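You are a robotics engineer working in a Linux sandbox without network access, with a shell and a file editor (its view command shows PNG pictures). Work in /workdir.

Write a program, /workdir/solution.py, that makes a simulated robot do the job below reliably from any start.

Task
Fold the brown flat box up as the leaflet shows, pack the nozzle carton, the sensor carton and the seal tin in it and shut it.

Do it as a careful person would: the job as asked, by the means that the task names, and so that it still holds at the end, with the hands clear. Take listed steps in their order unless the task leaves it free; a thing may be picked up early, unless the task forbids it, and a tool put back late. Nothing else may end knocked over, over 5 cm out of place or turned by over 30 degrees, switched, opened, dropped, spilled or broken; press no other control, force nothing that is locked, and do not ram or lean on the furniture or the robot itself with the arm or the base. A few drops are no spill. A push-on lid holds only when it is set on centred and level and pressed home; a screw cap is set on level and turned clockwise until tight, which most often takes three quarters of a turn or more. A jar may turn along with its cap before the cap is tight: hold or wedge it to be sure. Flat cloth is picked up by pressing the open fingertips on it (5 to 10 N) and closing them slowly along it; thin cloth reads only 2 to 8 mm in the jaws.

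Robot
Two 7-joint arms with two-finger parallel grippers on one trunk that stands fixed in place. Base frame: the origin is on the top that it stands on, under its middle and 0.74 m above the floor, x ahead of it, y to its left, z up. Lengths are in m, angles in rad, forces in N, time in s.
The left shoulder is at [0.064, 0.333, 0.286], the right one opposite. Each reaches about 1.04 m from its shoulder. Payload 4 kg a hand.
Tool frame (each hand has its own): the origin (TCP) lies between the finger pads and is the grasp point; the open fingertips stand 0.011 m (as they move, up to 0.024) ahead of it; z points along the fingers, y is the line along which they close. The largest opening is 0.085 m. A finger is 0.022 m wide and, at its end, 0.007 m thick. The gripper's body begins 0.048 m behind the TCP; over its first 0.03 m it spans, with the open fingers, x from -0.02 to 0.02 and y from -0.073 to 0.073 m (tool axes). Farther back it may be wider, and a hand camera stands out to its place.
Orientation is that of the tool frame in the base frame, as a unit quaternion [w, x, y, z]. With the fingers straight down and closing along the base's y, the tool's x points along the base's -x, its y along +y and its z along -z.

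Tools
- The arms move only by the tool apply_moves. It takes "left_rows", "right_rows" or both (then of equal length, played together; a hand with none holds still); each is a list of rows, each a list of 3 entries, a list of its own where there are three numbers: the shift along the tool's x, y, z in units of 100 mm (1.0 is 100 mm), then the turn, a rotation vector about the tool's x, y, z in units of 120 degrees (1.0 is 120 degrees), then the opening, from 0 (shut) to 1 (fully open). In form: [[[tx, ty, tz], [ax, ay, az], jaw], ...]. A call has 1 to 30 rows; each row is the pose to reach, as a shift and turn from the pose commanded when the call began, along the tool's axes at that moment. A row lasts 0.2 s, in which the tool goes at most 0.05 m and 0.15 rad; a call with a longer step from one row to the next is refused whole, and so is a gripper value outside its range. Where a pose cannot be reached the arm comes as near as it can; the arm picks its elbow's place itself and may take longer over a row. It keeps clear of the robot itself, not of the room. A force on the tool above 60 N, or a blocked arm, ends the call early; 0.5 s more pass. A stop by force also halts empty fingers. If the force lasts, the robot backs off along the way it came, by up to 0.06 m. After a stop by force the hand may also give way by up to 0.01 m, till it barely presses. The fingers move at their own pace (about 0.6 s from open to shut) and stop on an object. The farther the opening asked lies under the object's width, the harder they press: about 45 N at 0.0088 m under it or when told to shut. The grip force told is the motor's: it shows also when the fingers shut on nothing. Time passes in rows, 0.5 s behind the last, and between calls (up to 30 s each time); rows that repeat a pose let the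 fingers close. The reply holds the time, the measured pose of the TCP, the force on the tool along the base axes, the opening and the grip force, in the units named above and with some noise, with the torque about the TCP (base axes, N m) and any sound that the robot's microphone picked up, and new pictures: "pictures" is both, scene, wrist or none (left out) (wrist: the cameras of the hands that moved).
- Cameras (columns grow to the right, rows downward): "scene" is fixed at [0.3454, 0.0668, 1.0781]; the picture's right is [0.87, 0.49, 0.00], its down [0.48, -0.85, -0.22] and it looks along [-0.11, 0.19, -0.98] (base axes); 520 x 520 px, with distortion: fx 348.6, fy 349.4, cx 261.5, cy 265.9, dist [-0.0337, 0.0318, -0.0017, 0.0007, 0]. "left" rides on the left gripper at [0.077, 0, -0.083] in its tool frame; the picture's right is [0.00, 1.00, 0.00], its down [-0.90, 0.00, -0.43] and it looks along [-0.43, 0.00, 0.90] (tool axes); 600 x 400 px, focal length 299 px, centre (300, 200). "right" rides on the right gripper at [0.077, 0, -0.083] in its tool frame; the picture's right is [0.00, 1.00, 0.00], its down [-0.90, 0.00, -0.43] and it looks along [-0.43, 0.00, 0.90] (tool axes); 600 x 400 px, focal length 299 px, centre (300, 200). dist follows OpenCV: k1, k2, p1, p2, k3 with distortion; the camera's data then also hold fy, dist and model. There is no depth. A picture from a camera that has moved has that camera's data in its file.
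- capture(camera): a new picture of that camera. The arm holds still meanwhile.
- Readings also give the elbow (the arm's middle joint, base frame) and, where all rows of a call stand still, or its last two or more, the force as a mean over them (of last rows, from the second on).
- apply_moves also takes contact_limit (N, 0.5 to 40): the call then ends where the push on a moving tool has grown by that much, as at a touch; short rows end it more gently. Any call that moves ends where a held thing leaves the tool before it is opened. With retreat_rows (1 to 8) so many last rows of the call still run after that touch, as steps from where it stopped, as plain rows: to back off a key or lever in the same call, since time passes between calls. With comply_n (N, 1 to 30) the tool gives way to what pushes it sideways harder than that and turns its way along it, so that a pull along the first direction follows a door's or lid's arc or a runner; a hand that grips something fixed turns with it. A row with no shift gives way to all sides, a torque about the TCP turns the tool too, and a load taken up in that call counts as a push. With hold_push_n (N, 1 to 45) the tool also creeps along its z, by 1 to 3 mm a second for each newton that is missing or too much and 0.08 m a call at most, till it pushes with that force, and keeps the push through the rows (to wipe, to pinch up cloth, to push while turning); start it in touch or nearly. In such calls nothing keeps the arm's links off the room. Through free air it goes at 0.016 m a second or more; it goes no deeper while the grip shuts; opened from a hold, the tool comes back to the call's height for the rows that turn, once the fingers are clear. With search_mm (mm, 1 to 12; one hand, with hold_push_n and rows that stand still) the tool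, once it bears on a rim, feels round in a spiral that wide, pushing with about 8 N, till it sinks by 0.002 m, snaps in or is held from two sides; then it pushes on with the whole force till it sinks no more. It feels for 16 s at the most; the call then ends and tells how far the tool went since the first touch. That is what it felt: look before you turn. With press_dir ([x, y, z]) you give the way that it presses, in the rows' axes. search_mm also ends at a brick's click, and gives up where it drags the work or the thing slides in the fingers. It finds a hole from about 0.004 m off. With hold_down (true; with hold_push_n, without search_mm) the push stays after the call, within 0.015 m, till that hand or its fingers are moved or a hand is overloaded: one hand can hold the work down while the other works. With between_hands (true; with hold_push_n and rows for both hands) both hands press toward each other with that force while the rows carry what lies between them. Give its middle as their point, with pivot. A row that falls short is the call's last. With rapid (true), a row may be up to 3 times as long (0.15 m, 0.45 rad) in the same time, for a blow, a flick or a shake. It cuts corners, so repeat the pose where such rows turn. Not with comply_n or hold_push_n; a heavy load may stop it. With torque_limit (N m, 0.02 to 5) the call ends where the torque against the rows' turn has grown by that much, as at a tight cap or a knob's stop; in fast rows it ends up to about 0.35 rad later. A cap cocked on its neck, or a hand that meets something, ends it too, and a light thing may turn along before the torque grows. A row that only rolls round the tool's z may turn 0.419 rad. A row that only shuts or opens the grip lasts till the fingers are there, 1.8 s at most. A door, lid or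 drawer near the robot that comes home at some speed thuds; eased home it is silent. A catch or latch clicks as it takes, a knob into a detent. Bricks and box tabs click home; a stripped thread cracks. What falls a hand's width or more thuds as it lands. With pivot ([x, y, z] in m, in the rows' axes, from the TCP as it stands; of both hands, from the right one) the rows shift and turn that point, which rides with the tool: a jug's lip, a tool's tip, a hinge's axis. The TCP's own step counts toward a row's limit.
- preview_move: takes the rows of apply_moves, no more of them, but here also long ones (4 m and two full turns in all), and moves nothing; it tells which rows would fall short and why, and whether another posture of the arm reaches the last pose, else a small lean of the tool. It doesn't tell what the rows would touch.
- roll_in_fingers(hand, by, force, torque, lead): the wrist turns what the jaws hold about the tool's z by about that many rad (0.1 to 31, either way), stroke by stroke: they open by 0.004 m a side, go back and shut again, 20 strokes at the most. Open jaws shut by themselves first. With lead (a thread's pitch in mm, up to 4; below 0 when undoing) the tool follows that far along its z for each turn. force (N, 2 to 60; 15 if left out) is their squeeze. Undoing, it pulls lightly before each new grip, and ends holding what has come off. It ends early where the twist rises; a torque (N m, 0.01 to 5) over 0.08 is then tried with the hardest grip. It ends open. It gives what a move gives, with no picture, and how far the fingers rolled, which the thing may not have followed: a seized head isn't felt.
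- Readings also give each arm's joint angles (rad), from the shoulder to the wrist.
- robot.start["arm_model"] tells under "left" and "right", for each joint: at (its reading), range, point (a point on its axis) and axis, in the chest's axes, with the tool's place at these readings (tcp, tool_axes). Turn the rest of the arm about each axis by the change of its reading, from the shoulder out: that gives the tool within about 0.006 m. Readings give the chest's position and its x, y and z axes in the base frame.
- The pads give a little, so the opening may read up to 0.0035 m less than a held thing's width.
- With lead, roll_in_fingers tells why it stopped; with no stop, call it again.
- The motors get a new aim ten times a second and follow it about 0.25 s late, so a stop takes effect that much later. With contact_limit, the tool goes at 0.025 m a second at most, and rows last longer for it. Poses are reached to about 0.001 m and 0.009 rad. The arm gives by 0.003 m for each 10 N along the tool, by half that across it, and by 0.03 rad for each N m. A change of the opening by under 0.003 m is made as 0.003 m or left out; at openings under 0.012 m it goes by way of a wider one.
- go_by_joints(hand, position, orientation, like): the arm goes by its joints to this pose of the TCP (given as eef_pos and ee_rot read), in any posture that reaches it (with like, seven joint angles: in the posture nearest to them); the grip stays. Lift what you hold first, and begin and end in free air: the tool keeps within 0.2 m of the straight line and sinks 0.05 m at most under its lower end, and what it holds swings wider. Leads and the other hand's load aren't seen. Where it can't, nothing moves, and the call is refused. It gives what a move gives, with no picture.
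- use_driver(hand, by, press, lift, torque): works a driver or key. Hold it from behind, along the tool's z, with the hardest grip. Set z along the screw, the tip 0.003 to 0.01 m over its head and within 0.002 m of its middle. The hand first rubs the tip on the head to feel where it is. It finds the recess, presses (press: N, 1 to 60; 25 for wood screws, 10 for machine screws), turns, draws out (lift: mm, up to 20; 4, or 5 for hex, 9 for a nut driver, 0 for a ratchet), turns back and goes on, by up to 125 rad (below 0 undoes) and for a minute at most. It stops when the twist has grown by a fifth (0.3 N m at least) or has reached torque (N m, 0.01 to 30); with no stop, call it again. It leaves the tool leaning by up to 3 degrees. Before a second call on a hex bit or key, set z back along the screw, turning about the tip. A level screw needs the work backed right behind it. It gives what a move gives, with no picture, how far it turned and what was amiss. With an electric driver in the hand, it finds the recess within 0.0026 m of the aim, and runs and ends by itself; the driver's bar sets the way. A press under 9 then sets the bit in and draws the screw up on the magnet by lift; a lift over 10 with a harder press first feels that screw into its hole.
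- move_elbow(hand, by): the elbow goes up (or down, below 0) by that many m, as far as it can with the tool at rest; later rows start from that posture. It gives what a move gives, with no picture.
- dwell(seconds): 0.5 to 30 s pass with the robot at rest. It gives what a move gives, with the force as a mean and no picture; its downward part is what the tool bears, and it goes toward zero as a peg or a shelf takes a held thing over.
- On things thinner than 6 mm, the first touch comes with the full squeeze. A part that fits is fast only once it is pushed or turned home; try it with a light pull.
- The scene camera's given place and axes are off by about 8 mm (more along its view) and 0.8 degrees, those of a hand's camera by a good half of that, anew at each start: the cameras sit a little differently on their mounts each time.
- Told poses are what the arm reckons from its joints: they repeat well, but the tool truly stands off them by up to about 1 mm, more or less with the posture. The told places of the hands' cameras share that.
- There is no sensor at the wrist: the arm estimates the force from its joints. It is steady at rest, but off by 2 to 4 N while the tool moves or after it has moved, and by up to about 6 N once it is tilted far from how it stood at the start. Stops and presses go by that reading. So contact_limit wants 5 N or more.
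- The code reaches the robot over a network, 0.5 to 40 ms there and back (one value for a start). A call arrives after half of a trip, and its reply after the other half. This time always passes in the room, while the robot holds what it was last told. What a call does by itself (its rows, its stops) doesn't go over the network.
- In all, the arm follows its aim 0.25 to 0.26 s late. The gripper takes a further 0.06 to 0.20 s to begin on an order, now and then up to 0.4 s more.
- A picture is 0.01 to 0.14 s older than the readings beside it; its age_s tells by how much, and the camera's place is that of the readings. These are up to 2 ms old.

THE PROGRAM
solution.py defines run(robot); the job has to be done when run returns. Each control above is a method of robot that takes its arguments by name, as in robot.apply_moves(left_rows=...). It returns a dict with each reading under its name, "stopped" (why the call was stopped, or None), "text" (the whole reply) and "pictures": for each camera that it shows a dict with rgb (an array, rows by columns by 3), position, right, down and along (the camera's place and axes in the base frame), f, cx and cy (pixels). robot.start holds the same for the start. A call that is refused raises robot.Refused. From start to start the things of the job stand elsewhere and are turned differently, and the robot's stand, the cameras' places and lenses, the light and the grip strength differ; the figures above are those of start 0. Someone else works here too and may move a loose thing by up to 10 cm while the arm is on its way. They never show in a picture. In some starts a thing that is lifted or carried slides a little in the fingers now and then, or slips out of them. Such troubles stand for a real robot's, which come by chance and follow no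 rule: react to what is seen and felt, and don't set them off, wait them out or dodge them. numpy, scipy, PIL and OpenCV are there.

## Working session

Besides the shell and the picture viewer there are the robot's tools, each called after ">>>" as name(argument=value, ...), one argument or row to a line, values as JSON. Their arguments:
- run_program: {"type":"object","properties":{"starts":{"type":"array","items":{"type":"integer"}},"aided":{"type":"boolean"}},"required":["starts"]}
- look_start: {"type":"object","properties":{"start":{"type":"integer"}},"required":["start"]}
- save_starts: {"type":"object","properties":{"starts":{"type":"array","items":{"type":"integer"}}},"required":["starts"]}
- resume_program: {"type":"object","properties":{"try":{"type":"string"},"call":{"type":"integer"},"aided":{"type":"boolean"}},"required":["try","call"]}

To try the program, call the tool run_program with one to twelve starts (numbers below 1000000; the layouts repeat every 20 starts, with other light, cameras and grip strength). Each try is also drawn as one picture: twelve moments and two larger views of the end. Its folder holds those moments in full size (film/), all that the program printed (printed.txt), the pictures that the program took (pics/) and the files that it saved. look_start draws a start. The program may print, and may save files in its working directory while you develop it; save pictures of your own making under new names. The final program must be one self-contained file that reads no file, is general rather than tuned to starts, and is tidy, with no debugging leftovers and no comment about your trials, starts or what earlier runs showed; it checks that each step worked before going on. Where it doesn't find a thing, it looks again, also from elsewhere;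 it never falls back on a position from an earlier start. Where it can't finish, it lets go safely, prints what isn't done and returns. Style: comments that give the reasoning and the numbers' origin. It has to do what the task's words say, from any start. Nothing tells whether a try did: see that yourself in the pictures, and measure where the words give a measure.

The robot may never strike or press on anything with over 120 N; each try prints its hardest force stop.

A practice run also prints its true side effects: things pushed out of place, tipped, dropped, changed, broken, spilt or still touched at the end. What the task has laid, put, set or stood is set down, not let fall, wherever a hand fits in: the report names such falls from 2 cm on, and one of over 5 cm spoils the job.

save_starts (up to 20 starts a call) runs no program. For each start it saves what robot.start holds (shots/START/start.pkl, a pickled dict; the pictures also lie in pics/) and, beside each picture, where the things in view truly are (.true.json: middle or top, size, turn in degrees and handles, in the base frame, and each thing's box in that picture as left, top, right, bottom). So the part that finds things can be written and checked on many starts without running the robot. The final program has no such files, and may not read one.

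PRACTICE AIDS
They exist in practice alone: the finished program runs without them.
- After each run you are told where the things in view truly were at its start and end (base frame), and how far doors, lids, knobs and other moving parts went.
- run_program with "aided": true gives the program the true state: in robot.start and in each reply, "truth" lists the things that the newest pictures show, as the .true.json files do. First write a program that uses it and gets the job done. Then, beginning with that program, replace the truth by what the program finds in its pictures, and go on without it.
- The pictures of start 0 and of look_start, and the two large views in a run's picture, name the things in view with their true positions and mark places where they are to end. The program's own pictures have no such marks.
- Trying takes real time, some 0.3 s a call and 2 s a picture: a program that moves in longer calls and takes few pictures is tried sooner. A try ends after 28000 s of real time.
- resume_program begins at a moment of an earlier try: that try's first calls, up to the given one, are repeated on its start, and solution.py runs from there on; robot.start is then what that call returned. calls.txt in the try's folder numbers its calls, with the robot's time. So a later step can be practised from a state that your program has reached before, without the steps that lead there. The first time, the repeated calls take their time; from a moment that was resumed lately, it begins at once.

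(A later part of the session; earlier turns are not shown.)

```bash
cd /workdir; cat src/d_job.py
```

```text
# ---------------------------------------------------------------------------------------------
# The job: look, do the first thing that is still to do, look again.
# ---------------------------------------------------------------------------------------------

GOOD = 0.003  # a plan with this score is worth taking without moving the box first
FAIR = -0.012  # and one with this, once it has been moved
TRIES = 4
SURVEY = [(0.30, 0.50, 10), (0.32, 0.48, -25), (0.30, 0.14, -25), (0.26, 0.13, 15)]  # x, y to the own side, lean


class Job:
    def __init__(self, robot):
        self.robot = robot
        self.room = Room()
        self.arms = Arms(robot, self.room)
        self.cameras = {hand: Camera() for hand in HANDS}
        self.place = None
        self.angles = dict.fromkeys(PANELS, 0.0)
        self.seated = False
        self.moved = False  # whether the box has been slid for the step that is due
        self.packed = {}  # the items that were set down in the box: their places in its frame
        self.tries = Counter()
        self.snags = 0
        self.busy = []  # what the hands last worked on

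    # Looking

    def view(self, hand):
        view = View(self.robot.capture(camera=hand)["pictures"][hand], self.cameras[hand])
        view.hide(self.arms.balls(OTHER[hand]))
        view.fill(view.clear, placed(self.room.leaflet, LEAFLET), 0)
        return view

    def view_of(self, hand, points, **options):
        _, p, R = plan_view(hand, points, self.room, **options)
        if p is None:
            raise Snag(f"the {hand} hand has nowhere to look from")
        self.arms.make_way(OTHER[hand], p)
        self.arms.swing(hand, p, R, OPEN)
        return self.view(hand)

    def sweep(self):
        """Pictures of the whole bench, and of what lies behind the arm bases."""
        views = []
        for hand in HANDS:
            self.arms.make_way(OTHER[hand], np.zeros(3))
            for x, y, lean in SURVEY:
                self.arms.swing(hand, np.array([x, y * np.sign(SHOULDER[hand][1]), 0.45]), downward(X, lean), OPEN)
                views.append(self.view(hand))
        return views

    def survey(self):
        """Finds everything. The flat blank is a known pattern, seen from many sides, and so also tells how the cameras sit."""
        arms = self.arms
        for hand in HANDS:
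            arms.rise(hand)
        for hand in sorted(HANDS, key=lambda h: -abs(arms.p[h][1])):
            arms.swing(hand, *from_polar(hand, [rad(25) * np.sign(SHOULDER[hand][1]), 0.33, HIGH, 0, 0, 0]))
            arms.elbow_up(hand)
        views = self.sweep()
        for camera in self.cameras.values():
            learn_blue(camera, [view for view in views if view.camera is camera])
        plan = BenchPlan(views)
        self.place = plan.blank()
        self.room.leaflet = plan.leaflet(self.place)
        close = [self.view_of(hand, placed(self.place, card_points({})), rolls=[roll])
                 for hand in HANDS[::-1] for roll in (-65, 0, 65)]
        self.place, _ = fit_place(views + close, self.place, {}, list(self.cameras.values()), (12, 8, 4, 3))
        plan = BenchPlan(views)
        self.room.bench, self.room.leaflet = plan.edges, plan.leaflet(self.place)
        for view in views:
            view.fill(view.clear, placed(self.room.leaflet, LEAFLET), 0)
        for name in ITEMS:
            self.note_item(name, views + close)

    def note_item(self, name, views, near=None):
        found = [sighting for view in views for sighting in sightings(view, name, self.room, near)]
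        score, place = max(found, key=lambda sighting: sighting[0], default=(0, None))
        if score > 0.5:
            self.room.items[name] = place
        return score > 0.5

    def find_item(self, name):
        """Looks where it was last seen, then all over the bench."""
        if name in self.room.items:
            points = placed(self.room.items[name], ring(0, 0, 0, 0.1))
            hand = max(HANDS, key=lambda h: plan_view(h, points, self.room)[0])
            if self.note_item(name, [self.view_of(hand, points)]):
                return
        if not self.note_item(name, self.sweep()):
            self.room.items.pop(name, None)
            raise Snag(f"the {name} is not in sight")

    def box_views(self):
        points = placed(self.place, card_points(self.angles))
        hand = max(HANDS, key=lambda h: plan_view(h, points, self.room)[0] - 0.3 * np.linalg.norm((self.arms.p[h] - points.mean(axis=0))[:2]))
        first = self.view_of(hand, points)
        return [first, self.view_of(hand, points, apart_from=first.eye)]

    def look(self, moving=()):
        """Measures where the box lies and how it is folded; the moving panels may stand anyhow."""
        views = self.box_views()
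        self.place, self.angles = measure_box(views, self.place, self.angles, moving)
        for name, place in list(self.room.items.items()):
            self.note_item(name, views, place)

    # Strokes

    def in_world(self, stroke, place=None):
        place = self.place if place is None else place
        return [(placed(place, p), gap, step) for p, gap, step in stroke.ways], rot(Z * place[2]) @ stroke.R

    def span(self, stroke, place=None):
        """Where the TCP and the wrist come in a stroke."""
        ways, R = self.in_world(stroke, place)
        points = np.array([p for p, _, _ in ways])
        return np.vstack([points, points - WRIST * R[:, 2]])

    def hover(self, hand, stroke, place=None, gap=None):
        ways, R = self.in_world(stroke, place)
        (x, y, _), first_gap, _ = ways[0]
        self.arms.swing(hand, np.array([x, y, HIGH]), R, first_gap if gap is None else gap)

    def hold_down(self, hand, stroke, force=28):
        """The arm's stiffness varies with its posture, from 2 to 3 N a mm, so the push is trimmed by the force reading."""
        arms = self.arms
        self.hover(hand, stroke)
        free = arms.force(hand)[2]
        arms.follow(hand, *self.in_world(stroke))
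        give, missing = arms.give(hand)[2], force - (arms.force(hand)[2] - free)
        if not 0.004 < give < PRESS + 0.005:
            raise Snag("the holding hand did not come down on the card")
        if missing > 3:
            arms.go(hand, arms.p[hand] - Z * min(missing / 2400, 0.005), step=0.004)

    def lift(self, hand, stroke, outward):
        """Feels where the cut edge is, by how far the arm gives, and makes the stroke from there."""
        arms = self.arms
        ways, R = self.in_world(stroke)
        outward = rot(Z * self.place[2]) @ outward
        arms.follow(hand, ways[:AT_EDGE], R)
        shift = np.zeros(3)
        bite = (ways[AT_EDGE - 2][0] - ways[AT_EDGE - 1][0]) @ outward - 0.008
        for _ in range(3):
            give = arms.give(hand) @ outward
            # A sixth of the bite goes into the pads and the blank's creep.
            shift += outward * (1.2 * give - bite)
            if give > 0.003:
                return arms.follow(hand, [(p + shift, gap, step) for p, gap, step in ways[AT_EDGE - 1:]], R)
            arms.go(hand, ways[AT_EDGE - 1][0] + shift, step=0.003)
        raise Snag("the finger found no edge")

    def shut_lid(self, plan):
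        """One hand brings the lid over; the other holds the box till then, and folds the flap in as it comes down."""
        arms, hand, tucker = self.arms, plan.hand, OTHER[plan.hand]
        ways, R = self.in_world(plan.stroke)
        ends = np.cumsum([len(stage) for stage in LID_STAGES])
        over, low, dipped, home, off = (ways[a:b] for a, b in zip([0, *ends], ends))
        spot = (plan.hold.ways[0][0] + tip(0) * plan.hold.R[:, 2]) * X

        def tuck(track):
            path = fingertip_path(spot, -Y, [(-y, z, step) for y, z, step in track], plan.hold.R)
            arms.follow(tucker, *self.in_world(Stroke(path, plan.hold.R, 0)))

        arms.follow(hand, over, R)
        tuck([(-0.08, 0.060, 0.005), (-0.108, 0.075, 0.01)])
        arms.follow(hand, low, R)
        tuck(tuck_track())
        # Card that meets card edge-on would be crushed: the hand stops at a touch.
        dipping = arms.follow(hand, dipped, R, contact_limit=15)
        tuck([(-0.10, 0.065, 0.005)])
        if dipping:
            arms.follow(hand, home, R, contact_limit=15)
        arms.follow(hand, off, R)

    def fold(self, name, plan):
        arms, hand, holder, fold = self.arms, plan.hand, OTHER[plan.hand], plan.fold
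        fold.distrust(plan)
        arms.make_way(hand, self.span(plan.hold))
        self.hold_down(holder, plan.hold, 20 if name in ("back", "lid") else 28)
        self.hover(hand, plan.stroke)
        if name == "lid":
            self.shut_lid(plan)
        elif fold.edge is None:
            arms.follow(hand, *self.in_world(plan.stroke))
        else:
            self.lift(hand, plan.stroke, fold.edge)
        arms.make_way(hand, self.span(plan.hold))
        arms.rise(holder)

    def seat(self, plan):
        arms = self.arms
        arms.make_way(OTHER[plan.hand], self.span(plan.stroke))
        self.hover(plan.hand, plan.stroke)
        arms.follow(plan.hand, *self.in_world(plan.stroke))
        for _ in range(3):
            if arms.clicks < 2 and arms.give(plan.hand)[2] < 0.009:
                arms.go(plan.hand, arms.p[plan.hand] - Z * 0.003, step=0.003)
        arms.rise(plan.hand)

    def slide(self, slides, way):
        pinching = bool(standing(self.angles))
        plan, stations = slides.plan(way, 1 if pinching else 0.13)  # dragging fingers must not slip off the base
        hand, arms = plan.hand, self.arms
        arms.make_way(OTHER[hand], np.vstack([self.span(plan.stroke, place) for place in stations]))
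        self.hover(hand, plan.stroke)
        arms.follow(hand, *self.in_world(plan.stroke))
        if pinching:
            arms.grip(hand, 0.0)
        p, R = plan.stroke.ways[-1][0], plan.stroke.R
        places = [between(a, b, f) for a, b in zip(stations, stations[1:]) for f in (1 / 3, 2 / 3, 1)]
        self.place = between(self.place, stations[-1], 1 if pinching else 0.6)
        arms.play(hand, [(placed(place, p), rot(Z * place[2]) @ R, arms.gap[hand]) for place in places], carrying=pinching)
        if pinching:
            arms.grip(hand, 0.03)
        arms.rise(hand)
        self.moved = pinching and len(stations) == len(way)

    def take(self, name, plan):
        """Grips an item, after a last look from just above it."""
        arms, hand, width = self.arms, plan.hand, ITEMS[name][1]
        place = self.room.items[name]
        arms.make_way(OTHER[hand], np.vstack([self.span(plan.take, place), self.span(plan.put, plan.target)]))
        self.hover(hand, plan.take, place, OPEN)
        ways, R = self.in_world(plan.take, place)
        arms.go(hand, ways[0][0] + Z * 0.02)
        if not self.note_item(name, [self.view(hand)], place):
            raise Snag(f"the {name} has been moved")
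        seen = self.room.items[name]
        seen[2] = place[2] + (0 if name == "seal tin" else wrap(2 * (seen[2] - place[2])) / 2)
        if np.hypot(*(seen - place)[:2]) > 0.012 or abs(seen[2] - place[2]) > rad(15):
            raise Snag(f"the {name} has been moved")
        ways, R = self.in_world(plan.take, seen)
        arms.follow(hand, ways[:-1], R)
        if not arms.follow(hand, ways[-1:], R, contact_limit=10):
            raise Snag(f"a finger came down on the {name}")
        arms.grip(hand, width - 0.009)
        self.check_grip(hand, name)

    def check_grip(self, hand, name):
        if abs(self.arms.opening(hand) - ITEMS[name][1]) > 0.006:
            raise Snag(f"the {name} is not in the fingers")

    def put(self, name, hand, stroke, target):
        """The item travels as low as the way allows, in case it slips, and is lowered till it bears."""
        arms = self.arms
        ways, R = self.in_world(stroke, target)
        above, down = ways[0][0], ways[-1][0]
        for height in (above[2], 0.2, HIGH):
            room, rows = arms.route(hand, (arms.p[hand] * [1, 1, 0] + Z * height, arms.R[hand]),
                                    (above * [1, 1, 0] + Z * height, R), arms.gap[hand])
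            if room > 0.005:
                break
        arms.rise(hand, height, carrying=True)
        arms.travel(hand, rows, carrying=True)
        arms.go(hand, above, step=0.025, carrying=True)
        self.check_grip(hand, name)
        arms.go(hand, down - Z * 0.001, step=0.005, carrying=True, contact_limit=7)
        self.check_grip(hand, name)
        if arms.p[hand][2] > down[2] + 0.012:
            raise Snag(f"the {name} met something on its way down")
        self.room.items[name] = np.array(target)
        arms.grip(hand, ways[-1][1])
        arms.rise(hand)

    def carry(self, name, plan):
        self.take(name, plan)
        try:
            self.put(name, plan.hand, plan.put, plan.target)
        except Snag:
            if abs(self.arms.opening(plan.hand) - ITEMS[name][1]) < 0.006:
                self.put(name, plan.hand, plan.take, self.room.items[name])
            raise

    # Deciding

    def plan(self, name, place, items):
        angles = self.angles
        if name == "seat":
            return plan_alone(seats(), [place], self.room, items)
        if name in ITEMS:
            slot = np.array([*placed(place, [*SLOTS[name], 0])[:2], place[2]])
            return plan_carry(name, slot, self.room, place, READY, self.packed.items())
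        if name == "inner":
            folds = [roll_for(*(max(4 * round(angles[n] / 4), low) for n, low in (("front", 22), ("top", 0), ("inner", 0))))]
        else:
            folds = [fold_for(edge, angles[name] < 15) for edge in (FRONT_EDGES if name == "front" else [name])]
        return best_of(fold.plan(place, self.room, items) for fold in folds)

    def due(self):
        """The steps that are left, in the leaflet's order. Those of one group may be taken in any order."""
        angles, groups = self.angles, []
        if not self.seated:
            if angles["front"] < 15:
                # With its ears in, a side can't be bent over any more.
                free = [side for side in SIDES if max(angles["front ear" + side[-1]], angles["back ear" + side[-1]]) < 30]
                groups += [[side for side in free if angles[side] < 87], [ear for ear in EARS if angles[ear] < 78], ["front"]]
            groups += [["inner"] * bool(angles["top"] + angles["inner"] < 160), ["seat"]]
        if angles["back"] < 15:
            groups.append([wing for wing in WINGS if angles[wing] < 88] + ["flap"] * bool(angles["flap"] < 45))
        groups += [[name] for name in SLOTS if name not in self.packed]
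        groups += [["back"] * bool(angles["back"] < 15), ["lid"] * bool(angles["back"] + angles["lid"] < 170)]
        return [group for group in groups if group]

    def merit(self, groups, place, items):
        """The best score for a step that is due, and something for each further one that can be done without moving on."""
        scores = np.array([self.plan(name, place, items).score for name in groups[0]])
        if scores.max() < FAIR:
            return -1
        merit = scores.max() + 0.006 * max(np.sum(scores > GOOD + 0.002) - 1, 0)
        for group in groups[1:]:
            if scores.min() < GOOD + 0.002:
                break
            scores = np.array([self.plan(name, place, items).score for name in group if name not in ITEMS] or [1])
            merit += 0.004 * np.sum((scores > GOOD + 0.002) & (scores < 1))
        return merit

    def better_place(self, groups, slides):
        """The way to the best place for the box, and the items that have to go first."""
        def worth_of(i, items):
            trouble = 0.01 * slides.length[i] + 0.008 * (slides.places[i, 2] - slides.square) ** 2 + 0.002 * (i > 0)
            return self.merit(groups, slides.places[i], items) - trouble

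        ends = [0] + [i for i, length in enumerate(slides.length) if 0.012 < length < np.inf and slides.margin[i] > 0.005]
        best = -1, [0], ()
        for worth, end in sorted(((worth_of(i, ()), i) for i in ends), reverse=True):
            if worth <= best[0]:
                break
            way = slides.way(end)
            in_way = set().union(*(slides.in_way[i] for i in way))
            for count in range(len(self.room.items) + 1):
                for gone in combinations(self.room.items, count):
                    if in_way <= set(gone) and worth - 0.006 * count > best[0]:
                        rest = [name for name in self.room.items if name not in gone]
                        best = max(best, (worth_of(end, rest) - 0.006 * count, way, gone), key=lambda entry: entry[0])
        return best[1:]

    def put_aside(self, name, stations):
        """Sets an item down clear of the box at these places and of the bench it may need later, where it is easy to take again."""
        room, start = self.room, self.room.items[name]
        square = np.round(self.place[2] / np.pi) * np.pi
        card = np.vstack([placed(place, card_points(self.angles)) for place in stations])
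        spots = grid((-0.2, 0.5), (-0.7, 0.7), 0.04).reshape(-1, 3)
        x, y, _ = unplaced((0.17, 0, square), spots).T
        outside = np.maximum(np.abs(x) - 0.17, np.abs(y - 0.09) - 0.42)
        free = np.minimum.reduce([room.on_bench(spots), room.leaflet_distance(spots), cKDTree(card).query(spots)[0] - 0.04]
                                 + [room.item_distance(spots, other) for other in room.items])
        worth = np.minimum(outside, 0.06) + np.minimum(free, 0.08) - 0.03 * np.linalg.norm(spots[:, :2] - start[:2], axis=1)
        best = -1, None
        for i in sorted(np.flatnonzero(free > 0.06), key=lambda i: -worth[i])[:80]:
            for hand in HANDS:
                out = spots[i] - SHOULDER[hand]
                plan = plan_carry(name, (*spots[i, :2], np.arctan2(out[1], out[0])), room, self.place, self.angles, hands=[hand])
                if plan.hand and worth[i] + 3 * plan.score > best[0]:
                    best = worth[i] + 3 * plan.score, plan
        if best[1] is None:
            raise GiveUp(f"no hand can take the {name}")
        self.attempt(name + " aside")
        self.carry(name, best[1])

    def attempt(self, what):
        self.tries[what] += 1
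        if self.tries[what] > TRIES:
            raise GiveUp(f"{TRIES} tries at the {what} failed")

    def step(self, groups):
        names, items = groups[0], list(self.room.items)
        name, plan = max(((name, self.plan(name, self.place, items)) for name in names), key=lambda entry: entry[1].score)
        self.busy = []
        if plan.score < (FAIR if self.moved or name in ITEMS else GOOD):
            slides = Slides(self.angles, self.place, self.room)
            way, gone = self.better_place(groups, slides)
            if gone:
                self.busy = [gone[0]]
                return self.put_aside(gone[0], slides.places[way])
            if len(way) > 1 and self.tries["slide"] < 2 * TRIES:
                self.tries["slide"] += 1
                self.slide(slides, way)
                return self.look()
            if name in ITEMS and not plan.hand:
                self.busy = [name]
                return self.put_aside(name, [self.place])
            if not plan.hand:
                raise GiveUp("no room for the " + " or ".join(names))
        self.moved, self.busy, self.tries["slide"] = False, [name], 0
        self.attempt(name)
        if name in ITEMS:
            self.carry(name, plan)
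            del self.room.items[name]
            self.packed[name] = np.array([*SLOTS[name], 0])
        elif name == "seat":
            self.seat(plan)
            self.seated = True
        else:
            self.fold(name, plan)
        self.look([name])

    def let_go(self):
        """Opens the fingers a little, and draws both hands up: first the one that stands higher."""
        arms = self.arms
        for hand in sorted(HANDS, key=lambda h: -arms.p[h][2]):
            if arms.p[hand][2] < HIGH - 0.01:
                arms.grip(hand, min(max(arms.gap[hand], arms.opening(hand) + 0.012), OPEN))
                arms.rise(hand)

    def work(self):
        shaken = False
        while True:
            try:
                if shaken:
                    self.let_go()
                if self.place is None or self.room.bench is None:
                    self.survey()
                elif shaken:
                    self.look(self.busy)
                for name in ITEMS:
                    if name not in self.packed and (name not in self.room.items or (shaken and name in self.busy)):
                        self.find_item(name)
                shaken = False
                if not self.due():
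                    return
                self.step(self.due())
            except Snag as snag:
                print(f"Looking again: {snag}.")
                shaken = True
                self.snags += 1
                if self.snags > 15:
                    raise GiveUp("too much has gone wrong") from None


def run(robot):
    job = Job(robot)
    try:
        job.work()
        print("The box is folded, packed and shut.")
    except GiveUp as reason:
        print(f"Not done, since {reason}. Left to do: {', '.join(sum(job.due(), []))}.")
    job.let_go()
```

```bash
cd /workdir; cat dev/aided.py dev/setup.py dev/tr.py dev/t20.py dev/t21.py dev/tplan.py
```

```text
import time
T0 = time.time()
def log(*a): print(*a, flush=True)
np.set_printoptions(precision=4, suppress=True, linewidth=200)
NAMES = {'right side': 'side+', 'left side': 'side-', 'right front ear': 'front ear+', 'left front ear': 'front ear-', 'right back ear': 'back ear+', 'left back ear': 'back ear-',
         'front wall': 'front', 'wall top': 'top', 'inner wall': 'inner', 'back wall': 'back', 'lid': 'lid', 'right lid wing': 'wing+', 'left lid wing': 'wing-', 'lid flap': 'flap'}
def read_truth(rep, loud=False):
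    place, angles, items, leaflet = None, {}, {}, None
    T = {t['name'].replace('brown flat box', 'box').replace('box ', ''): t for t in rep.get('truth') or []}
    for n, t in T.items():
        if n in NAMES: angles[NAMES[n]] = t['now']
        if n in ITEMS: items[n] = np.array([*t['centre'][:2], rad(t['yaw'])])
        if n == 'leaflet':
            a = rad(t['yaw'] + 90); leaflet = np.array([*(np.array(t['centre'][:2]) - 0.0965 * heading(a)[:2]), a])
    if 'box' in T:
        t = T['box']; A = [np.zeros(2)]; B = [np.array(t['centre'][:2])]
        fr = panel_frames(angles)
        for n, k in NAMES.items():
            if n in T and (PANELS[k].parent == 'base' or PANELS[k].parent in angles and k in ('lid', 'top') or (k in ('flap', 'wing+', 'wing-') and 'lid' in angles and 'back' in angles)):
                R, s = fr[k]; A.append((R @ PANELS[k].crease + s)[:2]); B.append(np.array(T[n]['pivot'][:2]))
        A, B = np.array(A), np.array(B); yaw = rad(t['yaw'])
        if len(A) > 2:
            a, b = A - A.mean(0), B - B.mean(0)
            yaw += np.clip(wrap(np.arctan2((a[:, 0] * b[:, 1] - a[:, 1] * b[:, 0]).sum(), (a * b).sum()) - yaw), -rad(0.5), rad(0.5))
        c = B.mean(0) - (rot(Z * yaw)[:2, :2] @ A.mean(0))
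        place = np.array([*c, yaw])
        if t.get('tilt'): angles['base'] = t['tilt']
        else: angles['base'] = 0
    return place, angles, items, leaflet
def fmt(angles): return ' '.join('%s=%.0f' % (k.replace(' ', '_'), v) for k, v in sorted(angles.items()) if abs(v) > 1.5)

def view_pose(eye, target, camera_side):
    along = unit(np.asarray(target, float) - eye)
    down = -np.asarray(camera_side, float); down = unit(down - along * (down @ along))
    a = rad(13); Ct = np.column_stack([[0, 1, 0], [-np.cos(a), 0, -np.sin(a)], [-np.sin(a), 0, np.cos(a)]])
    R = np.column_stack([np.cross(down, along), down, along]) @ Ct.T
    return np.asarray(eye) - R @ np.array([0.077, 0, -0.083]), R

class Timed:
    def __init__(s, r): s.r = r; s.start = r.start; s.Refused = r.Refused; s.t = r.start['time']; s.n = 0; s.loud = False; s.heard = ''; s.trace = []
    def __getattr__(s, k):
        f = getattr(s.r, k)
        def g(**kw):
            if k == 'apply_moves' and s.job.arms.ROWS < 30: kw['pictures'] = 'both'
            t = time.time(); rep = f(**kw); s.n += 1
            s.trace.append(dict(n=s.n, k=k, tag=s.job.tag, place=s.job.place, kw=kw, cmd=({h: s.job.arms.p[h].copy() for h in HANDS}, {h: s.job.arms.R[h].copy() for h in HANDS}),
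                                truth=read_truth(rep, False) if rep.get('pictures') else None, **{a: b for a, b in rep.items() if a not in ('pictures', 'truth')}))
            rows = kw.get('left_rows') or kw.get('right_rows') or []
            h = 'left' if 'left_rows' in kw else 'right'
            if s.loud and 'time' in rep:
                log('      #%d' % s.n, k, h if rows else '', len(rows), 'sim %.1f real %.1f' % (rep['time'] - s.t, time.time() - t), rep.get(h + '_eef_pos') if rows else '', rep.get(h + '_contact_force') if rows else '', rep.get(h + '_finger_gap') if rows else '')
            for line in rep['text'].split('\n'):
                if 'heard' in line: s.heard += ' ' + line[line.index('heard'):][:40]
                elif k != 'move_elbow' and ('out of reach' in line or 'stopped' in line) and 'left the tool' not in line and not ('contact_limit' in kw and 'passed its' not in line): log('   !! #%d' % s.n, line[:130].replace('out of reach, approached as far as the arm can', ''))
            s.last = rep
            s.t = rep.get('time', s.t)
            return rep
        return g


import pickle
def short(angles): return ' '.join('%s=%.0f' % (k.replace('front ', 'f').replace('back ', 'b').replace('ear', 'e').replace('side', 's').replace('wing', 'w'), v) for k, v in angles.items())
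class Aided(Job):
    TRUTH = True
    def __init__(self, robot):
        super().__init__(robot); robot.job = self; self.wrap_follow(); self.records = []; self.true = dict(self.angles); self.tag = ''
    TRACE = ()
    def wrap_follow(self):
        follow = self.arms.follow
        def traced(hand, ways, R, **options):
            if R is not None and len(ways) > 3 and any(t in self.tag for t in self.TRACE): self.arms.ROWS = 4
            try: return follow(hand, ways, R, **options)
            finally: self.arms.ROWS = 30
        self.arms.follow = traced
    def view(self, hand):
        view = super().view(hand); rep = self.robot.last
        view.truth = read_truth(rep)
        pic = dict(rep['pictures'][hand]); pic['rgb'] = cv2.imencode('.png', pic['rgb'])[1]
        view.record = dict(n=self.robot.n, hand=hand, pic=pic, truth=view.truth, balls=self.arms.balls(OTHER[hand]), tag=self.tag, gap=self.arms.gap[hand],
                           mount=self.cameras[hand].mount.copy(), blue=self.cameras[hand].blue.copy(), leaflet=self.room.leaflet, bench=self.room.bench,
                           place=None if self.place is None else self.place.copy(), angles=dict(self.angles), items=dict(self.room.items), packed=dict(self.packed))
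        self.records.append(view.record)
        return view
    def survey(self):
        super().survey()
        log('survey t=%.0f' % self.arms.reading['time'], (self.place * [1000, 1000, 57.3]).round(), list(self.room.items))
    def box_views(self):
        self.views = super().box_views(); return self.views
    def note_item(self, name, views, near=None):
        ok = super().note_item(name, views, near)
        for v in views:
            if ok and name in v.truth[2]:
                d = self.room.items[name] - v.truth[2][name]; d[2] = 0 if name == 'seal tin' else wrap(2 * d[2]) / 2
                if np.hypot(*d[:2]) > (0.004 if len(views) == 1 else 0.012) or abs(d[2]) > 0.12: log('  ITEM off', name, (d * [1000, 1000, 57.3]).round(), len(views))
                break
        return ok
    def look(self, moving=()):
        self.tag = 'look'; before = dict(self.true); guess = self.place
        if not self.TRUTH: super().look(moving)
        views = self.box_views() if self.TRUTH else self.views
        place = None
        for v in views:
            v.record['moving'] = list(moving); self.true.update(v.truth[1])
            if v.truth[0] is not None: place = v.truth[0]
        note = ''
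        if self.TRUTH:
            self.angles = {**self.true, 'base': 0}
            if place is not None:
                place[2] = guess[2] + wrap(place[2] - guess[2]); self.place = place
            for name, at in list(self.room.items.items()): self.note_item(name, views, at)
        elif place is not None:
            d = self.place - place; d[2] = wrap(d[2])
            if np.hypot(*d[:2]) > 0.002 or abs(d[2]) > 0.015: note += ' PLACE off %s' % (d * [1000, 1000, 57.3]).round(1)
            wrong = {k: self.angles[k] - v for k, v in self.true.items() if abs(self.angles[k] - v) > 4}
            if wrong: note += ' ANGLE off ' + short(wrong)
        d = (self.place - guess) * [1000, 1000, 57.3]
        if np.abs(d).max() > 4: note += ' moved %s' % d.round()
        log('#%d' % self.robot.n, self.doing, '>', short({k: v for k, v in self.true.items() if abs(v - before[k]) > 3.5}), note + self.robot.heard); self.tag = self.doing = self.robot.heard = ''
    doing = ''
    def fold(self, name, plan):
        self.doing = '%s(%s%.0f)' % (name, plan.hand[0], plan.score * 1000); self.tag = name; super().fold(name, plan)
    def seat(self, plan):
        self.doing = 'seat'; super().seat(plan)
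    def slide(self, slides, way):
        self.doing = 'slide%s' % (slides.places[way[-1]] * [1000, 1000, 57.3]).round().astype(int); super().slide(slides, way)
    def carry(self, name, plan):
        self.doing += '%s(%s%.0f)' % (name[:4].upper(), plan.hand[0], plan.score * 1000); self.tag = 'carry'; super().carry(name, plan)
    def save(self):
        pickle.dump(self.records, open('records.pkl', 'wb')); pickle.dump(self.robot.trace, open('trace.pkl', 'wb'))

def run(robot):
    job = Aided(Timed(robot))
    try:
        job.work(); log('DONE t=%.0f' % job.arms.reading['time'])
    except GiveUp as reason:
        log('GAVE UP', reason, job.due())
    finally:
        job.save()
def quick(robot, bench, leaflet, fresh=True):
    job = Aided(Timed(robot)); arms = job.arms
    job.room.bench, job.room.leaflet = bench, leaflet
    if fresh:
        for hand in HANDS: arms.rise(hand)
        for hand in sorted(HANDS, key=lambda h: -abs(arms.p[h][1])):
            arms.swing(hand, *from_polar(hand, [rad(25) * np.sign(SHOULDER[hand][1]), 0.33, HIGH, 0, 0, 0])); arms.elbow_up(hand)
    peek(job, 'scene', 'left', 'right')
    return job
def peek(job, *cams):
    for c in cams:
        place, angles, items, _ = read_truth(job.robot.capture(camera=c))
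        if place is not None: job.place = place
        job.true.update(angles); job.angles.update(angles); job.angles['base'] = 0
        job.room.items.update({k: v for k, v in items.items() if k not in job.packed})
"""usage: tr.py run from to [panels...] : prints the trace"""
import sys; exec(open('/workdir/dev/lib.py').read())
T = pickle.load(open(glob.glob('/workdir/runs/%s/trace.pkl' % sys.argv[1])[0], 'rb')); a, b = int(sys.argv[2]), int(sys.argv[3]); names = [n.replace('_', ' ') for n in sys.argv[4:]]
shown = {}
for i, t in enumerate(T):
    if not a <= t['n'] <= b or t['k'] == 'capture': continue
    h = t['kw'].get('hand') or ('left' if 'left_rows' in t['kw'] else 'right' if 'right_rows' in t['kw'] else h)
    m = np.array(t[h + '_eef_pos']); pl = t['place']; w, x, y, z = t[h + '_ee_rot']; R = Rotation.from_quat([x, y, z, w]).as_matrix()
    c = T[i + 1]['cmd'][0][h] if i + 1 < len(T) else m
    Rb = rot(-Z * pl[2]); el = high_elbow(h, m - WRIST * R[:, 2]) - t[h + '_elbow']
    s = '%d %s %s tip%s give%s F%s g%.0f el%.0f' % (t['n'], t['k'][:2], h[0], (unplaced(pl, m + R[:, 2] * tip(min(t[h + '_finger_gap'], .085))) * 1000).round().astype(int), (Rb @ (m - c) * 1000).round().astype(int), (Rb @ t[h + '_contact_force']).round().astype(int), t[h + '_finger_gap'] * 1000, np.linalg.norm(el) * 1000)
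    Rl = Rb @ R; key = 'cam%.0f up(%.0f,%.0f)' % (np.degrees(np.arctan2(Rl[1, 0], Rl[0, 0])), *np.degrees(np.arcsin(-Rl[:2, 2])))
    if m[2] < 0.2 and np.abs(Rl - shown.get(h, 0)).max() > 0.05: s += ' ' + key; shown[h] = Rl
    if t['truth']:
        p, ang = t['truth'][:2]
        s += ' ' + ' '.join('%.0f' % ang[n] if n in ang else '?' for n in names)
        if p is not None:
            d = np.array([*(unplaced(pl, [p[0], p[1], 0])[:2] * 1000), np.degrees(wrap(p[2] - pl[2]))])
            if np.abs(d).max() > 1.5: s += ' box%s' % d.round().astype(int)
    if m[2] < 0.25: print(re.sub(r'\s+', ' ', s).replace('[ ', '['))
def close_lid(job, hand='left', holder='right', loud=True):
    arms = job.arms
    Rh = downward(-Y, 22, -14)
    def tucker(y, z): return (*W(job, np.array([0.0, y, z + FINGER * abs(Rh[2, 1])]) + Rh[:, 0] * PAD - tip(0) * Rh[:, 2], Rh), 0.0)
    p, Rw, _ = tucker(-0.077, 0.0546)
    arms.go(holder, arms.p[holder] + Z * 0.02, step=0.005)
    arms.go(holder, p + Z * 0.006, Rw); arms.go(holder, p - Z * 0.010, step=0.004); log('hold', arms.force(holder))
    R = downward(Y, 0, 12)
    def pose(y, z): return (*W(job, np.array([0, y + PAD, z + FINGER * abs(R[2, 1])]) - tip(0) * R[:, 2], R), 0.0)
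    arc = lambda a, r, low: pose(0.0815 + r * np.cos(rad(a)), r * np.sin(rad(a)) - low)
    p, Rw, _ = arc(15, 0.225, 0.02)
    arms.swing(hand, np.array([p[0], p[1], HIGH]), Rw, 0.0); arms.go(hand, p)
    for a in (20, 30, 40, 50, 60, 70, 80, 90):
        arms.go(hand, *arc(a, 0.201, 0.024), step=0.01)
    lid = lambda l: pose(*on_lid(90, l, np.interp(l, [12, 55], [0.125, 0.08]))[1:])
    for l in (12, 22, 32, 40, 50):
        arms.go(hand, *lid(l), step=0.008)
    rep(job, hand, (90, l), (holder, 'scene'))
    def flap_tip(l, f, under):
        Rf, t = panel_frames({'back': 90, 'lid': l, 'flap': f})['flap']
        q = Rf @ (PANELS['flap'].crease + Y * 0.0406 - Z * CARD / 2) + t
        return tucker(q[1] + under * np.tan(rad(22)), q[2] - under)
    arms.go(holder, *tucker(-0.08, 0.060), step=0.005); arms.go(holder, *tucker(-0.108, 0.075), step=0.01)
    rep(job, hand, 'holder off', (holder, 'scene'))
    for l in (60, 68): arms.go(hand, *lid(l), step=0.005)
    rep(job, hand, (90, l), (holder, 'scene'))
    for f in (50, 60, 70, 80, 90, 98, 103):
        arms.go(holder, *flap_tip(68, f, 0.009), step=0.004)
        if f in (70, 90, 103): rep(job, holder, ('tuck', f), (holder, 'scene'))
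    for l in (75, 79, 83):
        arms.go(hand, *lid(l), step=0.003, contact_limit=15); rep(job, hand, (90, l), (holder, 'scene'))
    arms.go(holder, *tucker(-0.10, 0.065), step=0.005); rep(job, hand, 'tucker off', (holder, 'scene'))
    for l in (87, 90):
        arms.go(hand, *lid(l), step=0.003, contact_limit=15); rep(job, hand, (90, l), (holder, 'scene'))
    for _ in range(2):
        arms.go(hand, arms.p[hand] - Z * 0.004, step=0.003); rep(job, hand, 'pressed', (holder, 'scene'))
    arms.go(hand, arms.p[hand] + Z * 0.08, step=0.005); rep(job, hand, 'free', (holder, 'scene'))
    job.robot.dwell(seconds=20); rep(job, hand, 'later')
def run(robot):
    job = resumed(robot); arms = job.arms
    close_lid(job)
def run(robot):
    job = quick(robot, (-.27, .41, -.41, .81), (-.015, .26, 3.2)); arms = job.arms
    name = 'side-'; P = PANELS[name]
    plan = job.plan(name, job.place, []); hand = plan.hand
    job.hold_down(OTHER[hand], plan.hold); job.hover(hand, plan.stroke)
    spot = plan.stroke.ways[0][0][1] * 0.5
    trials = [(9, 1.7, 1.5, 0), (9, 3.5, 1.5, 0), (9, 7, 1.5, 0), (13, 1.7, 1.5, 0), (13, 3.5, 1.5, 0), (13, 7, 1.5, 0), (9, 3.5, 4, 0), (13, 3.5, 4, 0),
              (9, 3.5, 1.5, -5), (9, 3.5, 4, -5), (13, 3.5, 4, -5), (9, 3.5, 4, -12), (6, 3.5, 4, -5), (9, 1.7, 1.5, 0)]
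    for bite, step, deep, lean in trials:
        peek(job, 'scene')
        R = downward(P.outward, lean)
        def go(track):
            ways = fingertip_path(P.crease + Y * spot, P.outward, track, R)
            ways = [(p - Z * (R[2, 0] * PAD * 0), g, s) for p, g, s in ways]
            arms.follow(hand, *job.in_world(Stroke(ways, R, 0)))
        out = rot(Z * job.place[2]) @ P.outward
        def corner(): m, Rm = arms.measured(hand); return unplaced(job.place, m + Rm[:, 2] * tip(0) - Rm[:, 0] * PAD) * 1000
        b = bite / 1000
        go([(WALL + 0.008, 0.02, 0.04), (WALL + 0.008, 0.006, 0.016), (WALL + 0.008, -deep / 1000, 0.004)]); f0 = arms.force(hand)
        go([(WALL - b, -deep / 1000, 0.0035)]); c0 = corner(); n0 = (arms.force(hand) - f0) @ out
        go([((WALL - b) * np.cos(a), (WALL - b / 2) * np.sin(a) - 0.001, step / 1000) for a in rad([11, 22])])
        c = corner(); n1 = (arms.force(hand) - f0) @ out; give = arms.give(hand) @ out
        peek(job, hand); a = job.true[name]
        log('bite %d step %.1f deep %.1f lean %d: z0 %.1f N %.0f>%.0f give %.1f angle %.1f over %.1f' % (bite, step, deep, lean, c0[2], n0, n1, give * 1000, a, c[2] - 49.2 * np.sin(rad(a))))
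        go([(WALL + 0.008, 0.015, 0.01), (WALL + 0.008, 0.035, 0.02), (WALL - 0.012, 0.035, 0.02), (WALL - 0.012, 0.0, 0.01), (WALL - 0.012, 0.02, 0.02)])
    log(job.place)
import sys, time; sys.path.insert(0,'/workdir/dev')
for f in ('a_geometry','b_sight','c_plan','d_job'): exec(open(f'/workdir/src/{f}.py').read())
exec(open('/workdir/dev/aided.py').read().split('def view_pose')[0])
import mock; from layouts import *
class Dry(Job):
    def look(self, moving=()):
        self.box_views()
    def view(self, hand):
        self.robot.shots += 1
        class V: eye = self.arms.p[hand] + self.arms.R[hand] @ LENS
        return V
    def note_item(self, *a): return True
    def hold_down(self, hand, stroke, force=28): self.hover(hand, stroke); self.arms.follow(hand, *self.in_world(stroke))
    def lift(self, hand, stroke, outward): self.arms.follow(hand, *self.in_world(stroke))
    def fold(self, name, plan):
        self.out.append('%s(%s%.0f)' % (name.replace('front ', 'f').replace('back ', 'b'), plan.hand[0], plan.score * 1000)); super().fold(name, plan)
        a = self.angles
        if name in SIDES: a[name] = 91; a['front ear' + name[-1]] = a['back ear' + name[-1]] = -41
        elif name in EARS: a[name] = 85
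        elif name == 'front': a['front'] = 23
        elif name == 'inner': a.update(front=90, top=79, inner=100)
        elif name in WINGS: a[name] = 94
        elif name == 'flap': a[name] = 60
        elif name == 'back': a[name] = 22
        else: a.update(back=88, lid=93, flap=87)
    def slide(self, slides, way):
        plan, st = slides.plan(way, 1 if standing(self.angles) else .13); end = st[-1]
        self.out.append(('SLIDE' if standing(self.angles) else 'DRAG') + '%s[%.0f %.0f %.0f|%s%.0f]' % ('~' * (len(st) < len(way)), end[0] * 1000, end[1] * 1000, np.degrees(wrap(2 * end[2]) / 2), plan.hand[0], plan.score * 1000)); super().slide(slides, way)
    def carry(self, name, plan):
        self.out.append('%s%s(%s%.0f)' % (name[:4].upper(), '' if floor_at(self.place, self.angles, plan.target) else '>[%.0f %.0f]' % tuple(plan.target[:2] * 1000), plan.hand[0], plan.score * 1000))
        self.arms.opening = lambda h: ITEMS[name][1]; super().carry(name, plan)
route0 = Arms.route
def route(self, hand, a, b, gap):
    r = route0(self, hand, a, b, gap)
    if r[0] < -0.003 and a[0][2] > 0.3:
        o = self.balls(OTHER[hand]); g = min(ball_gap(arm_balls(hand, *q), o) for q in r[1]); ge = ball_gap(arm_balls(hand, *r[1][-1]), o); gs = ball_gap(arm_balls(hand, *r[1][0]), o)
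        job.out.append('!route%.0f{%s %s>%s other %s gap %.0f/%.0f/%.0f}' % (r[0] * 1000, hand[0], (a[0][:2] * 1000).round(), (b[0][:2] * 1000).round(), (self.p[OTHER[hand]] * 1000).round(), gs * 1000, g * 1000, ge * 1000))
    return r
Arms.route = route
for n in [int(a) for a in sys.argv[1:]] or range(20):
    fold_for.cache_clear(); roll_for.cache_clear()
    robot = mock.Mock(n); job = Dry(robot); job.out = []; job.inbox = []; t = time.time()
    job.place, _, items, leaf = read_truth(robot.start)
    job.room.items = {**items, **{k: np.array(v) for k, v in EXTRA.get(n, {}).items()}}; job.room.leaflet = LEAF.get(n, leaf); job.room.bench = BENCH[n]
    for h in HANDS: job.arms.p[h], job.arms.R[h] = from_polar(h, [0.4 * np.sign(SHOULDER[h][1]), .33, HIGH, 0, 0, 0])
    for h in HANDS:
        robot.r[h + '_eef_pos'] = job.arms.p[h]; x, y, z, w = Rotation.from_matrix(job.arms.R[h]).as_quat(); robot.r[h + '_ee_rot'] = [w, x, y, z]
    job.arms.balls = lambda h: arm_balls(h, job.arms.p[h], job.arms.R[h], job.arms.gap[h])
    p0 = job.place
    try:
        for i in range(40):
            if not job.due(): break
            job.step(job.due())
    except (GiveUp, Snag) as e: job.out.append('*** ' + str(e))
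    print(n, '[%.0f %.0f %.0f]' % (p0[0] * 1000, p0[1] * 1000, np.degrees(p0[2])), ' '.join(job.out), '| sim %.0f cpu %.0f pics %d' % (robot.r['time'], time.time() - t, robot.shots), flush=True)
```

```bash
cd /workdir; ls runs | tail -12; ls runs/055_start2 runs/036_start2/pics | head -40; cat dev/lib.py; cat dev/t9.py dev/t12.py dev/t13.py | head -60
```

```text
053_start13
053_start16
053_start3
053_start5
053_start7
054_start15
054_start2
054_start3
055_start15
055_start2
055_start3
056_start15
runs/036_start2/pics:
112_right.json
112_right.png
113_scene.json
113_scene.png
114_right.json
114_right.png
115_left.json
115_left.png
131_left.json
131_left.png
146_right.json
146_right.png
160_right.json
160_right.png
175_left.json
175_left.png
190_left.json
190_left.png
195_right.json
195_right.png
197_right.json
197_right.png
199_right.json
199_right.png
201_right.json
201_right.png
203_right.json
203_right.png
205_right.json
205_right.png
207_right.json
207_right.png
210_right.json
210_right.png
212_right.json
212_right.png
214_right.json
214_right.png
216_right.json
import pickle, sys, glob, time
for f in ('a_geometry','b_sight','c_plan'): exec(open(f'/workdir/src/{f}.py').read())
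class Job: pass
exec(open('/workdir/dev/aided.py').read())
def run(robot):
    robot = Timed(robot)
    job = Aided(robot); job.peeked = ('side-',)
    job.room.leaflet = (-0.1, 0, np.pi); job.room.bench = (-0.3, 0.36, -0.6, 0.6)
    job.take(robot.start)
    job.start()
    job.look('left')
    job.fold('side-', job.plan_fold('side-', job.place))
    if job.angles['side-'] < 83: return
    job.fold_all(['side+'], EARS + ('front',))
    job.fold_all(EARS, ('front',))
    job.fold_all(['front'], [])
def run(robot):
    job = resumed(robot); arms = job.arms
    plans = {n: job.plan_fold(n, job.place) for n in FRONT_EDGES}
    n = max(plans, key=lambda n: plans[n].score)
    job.fold(n, plans[n])
    if job.angles['front'] < 10: return
    job.fold('inner', job.plan_fold('inner', job.place))
def run(robot):
    robot = Timed(robot)
    job = Aided(robot); job.peeked = ('side-', 'side+')
    job.room.leaflet = (-0.1, 0, np.pi); job.room.bench = (-0.3, 0.36, -0.6, 0.6)
    job.take(robot.start)
    job.start()
    job.look('left')
    job.fold('side+', job.plan_fold('side+', job.place))
```

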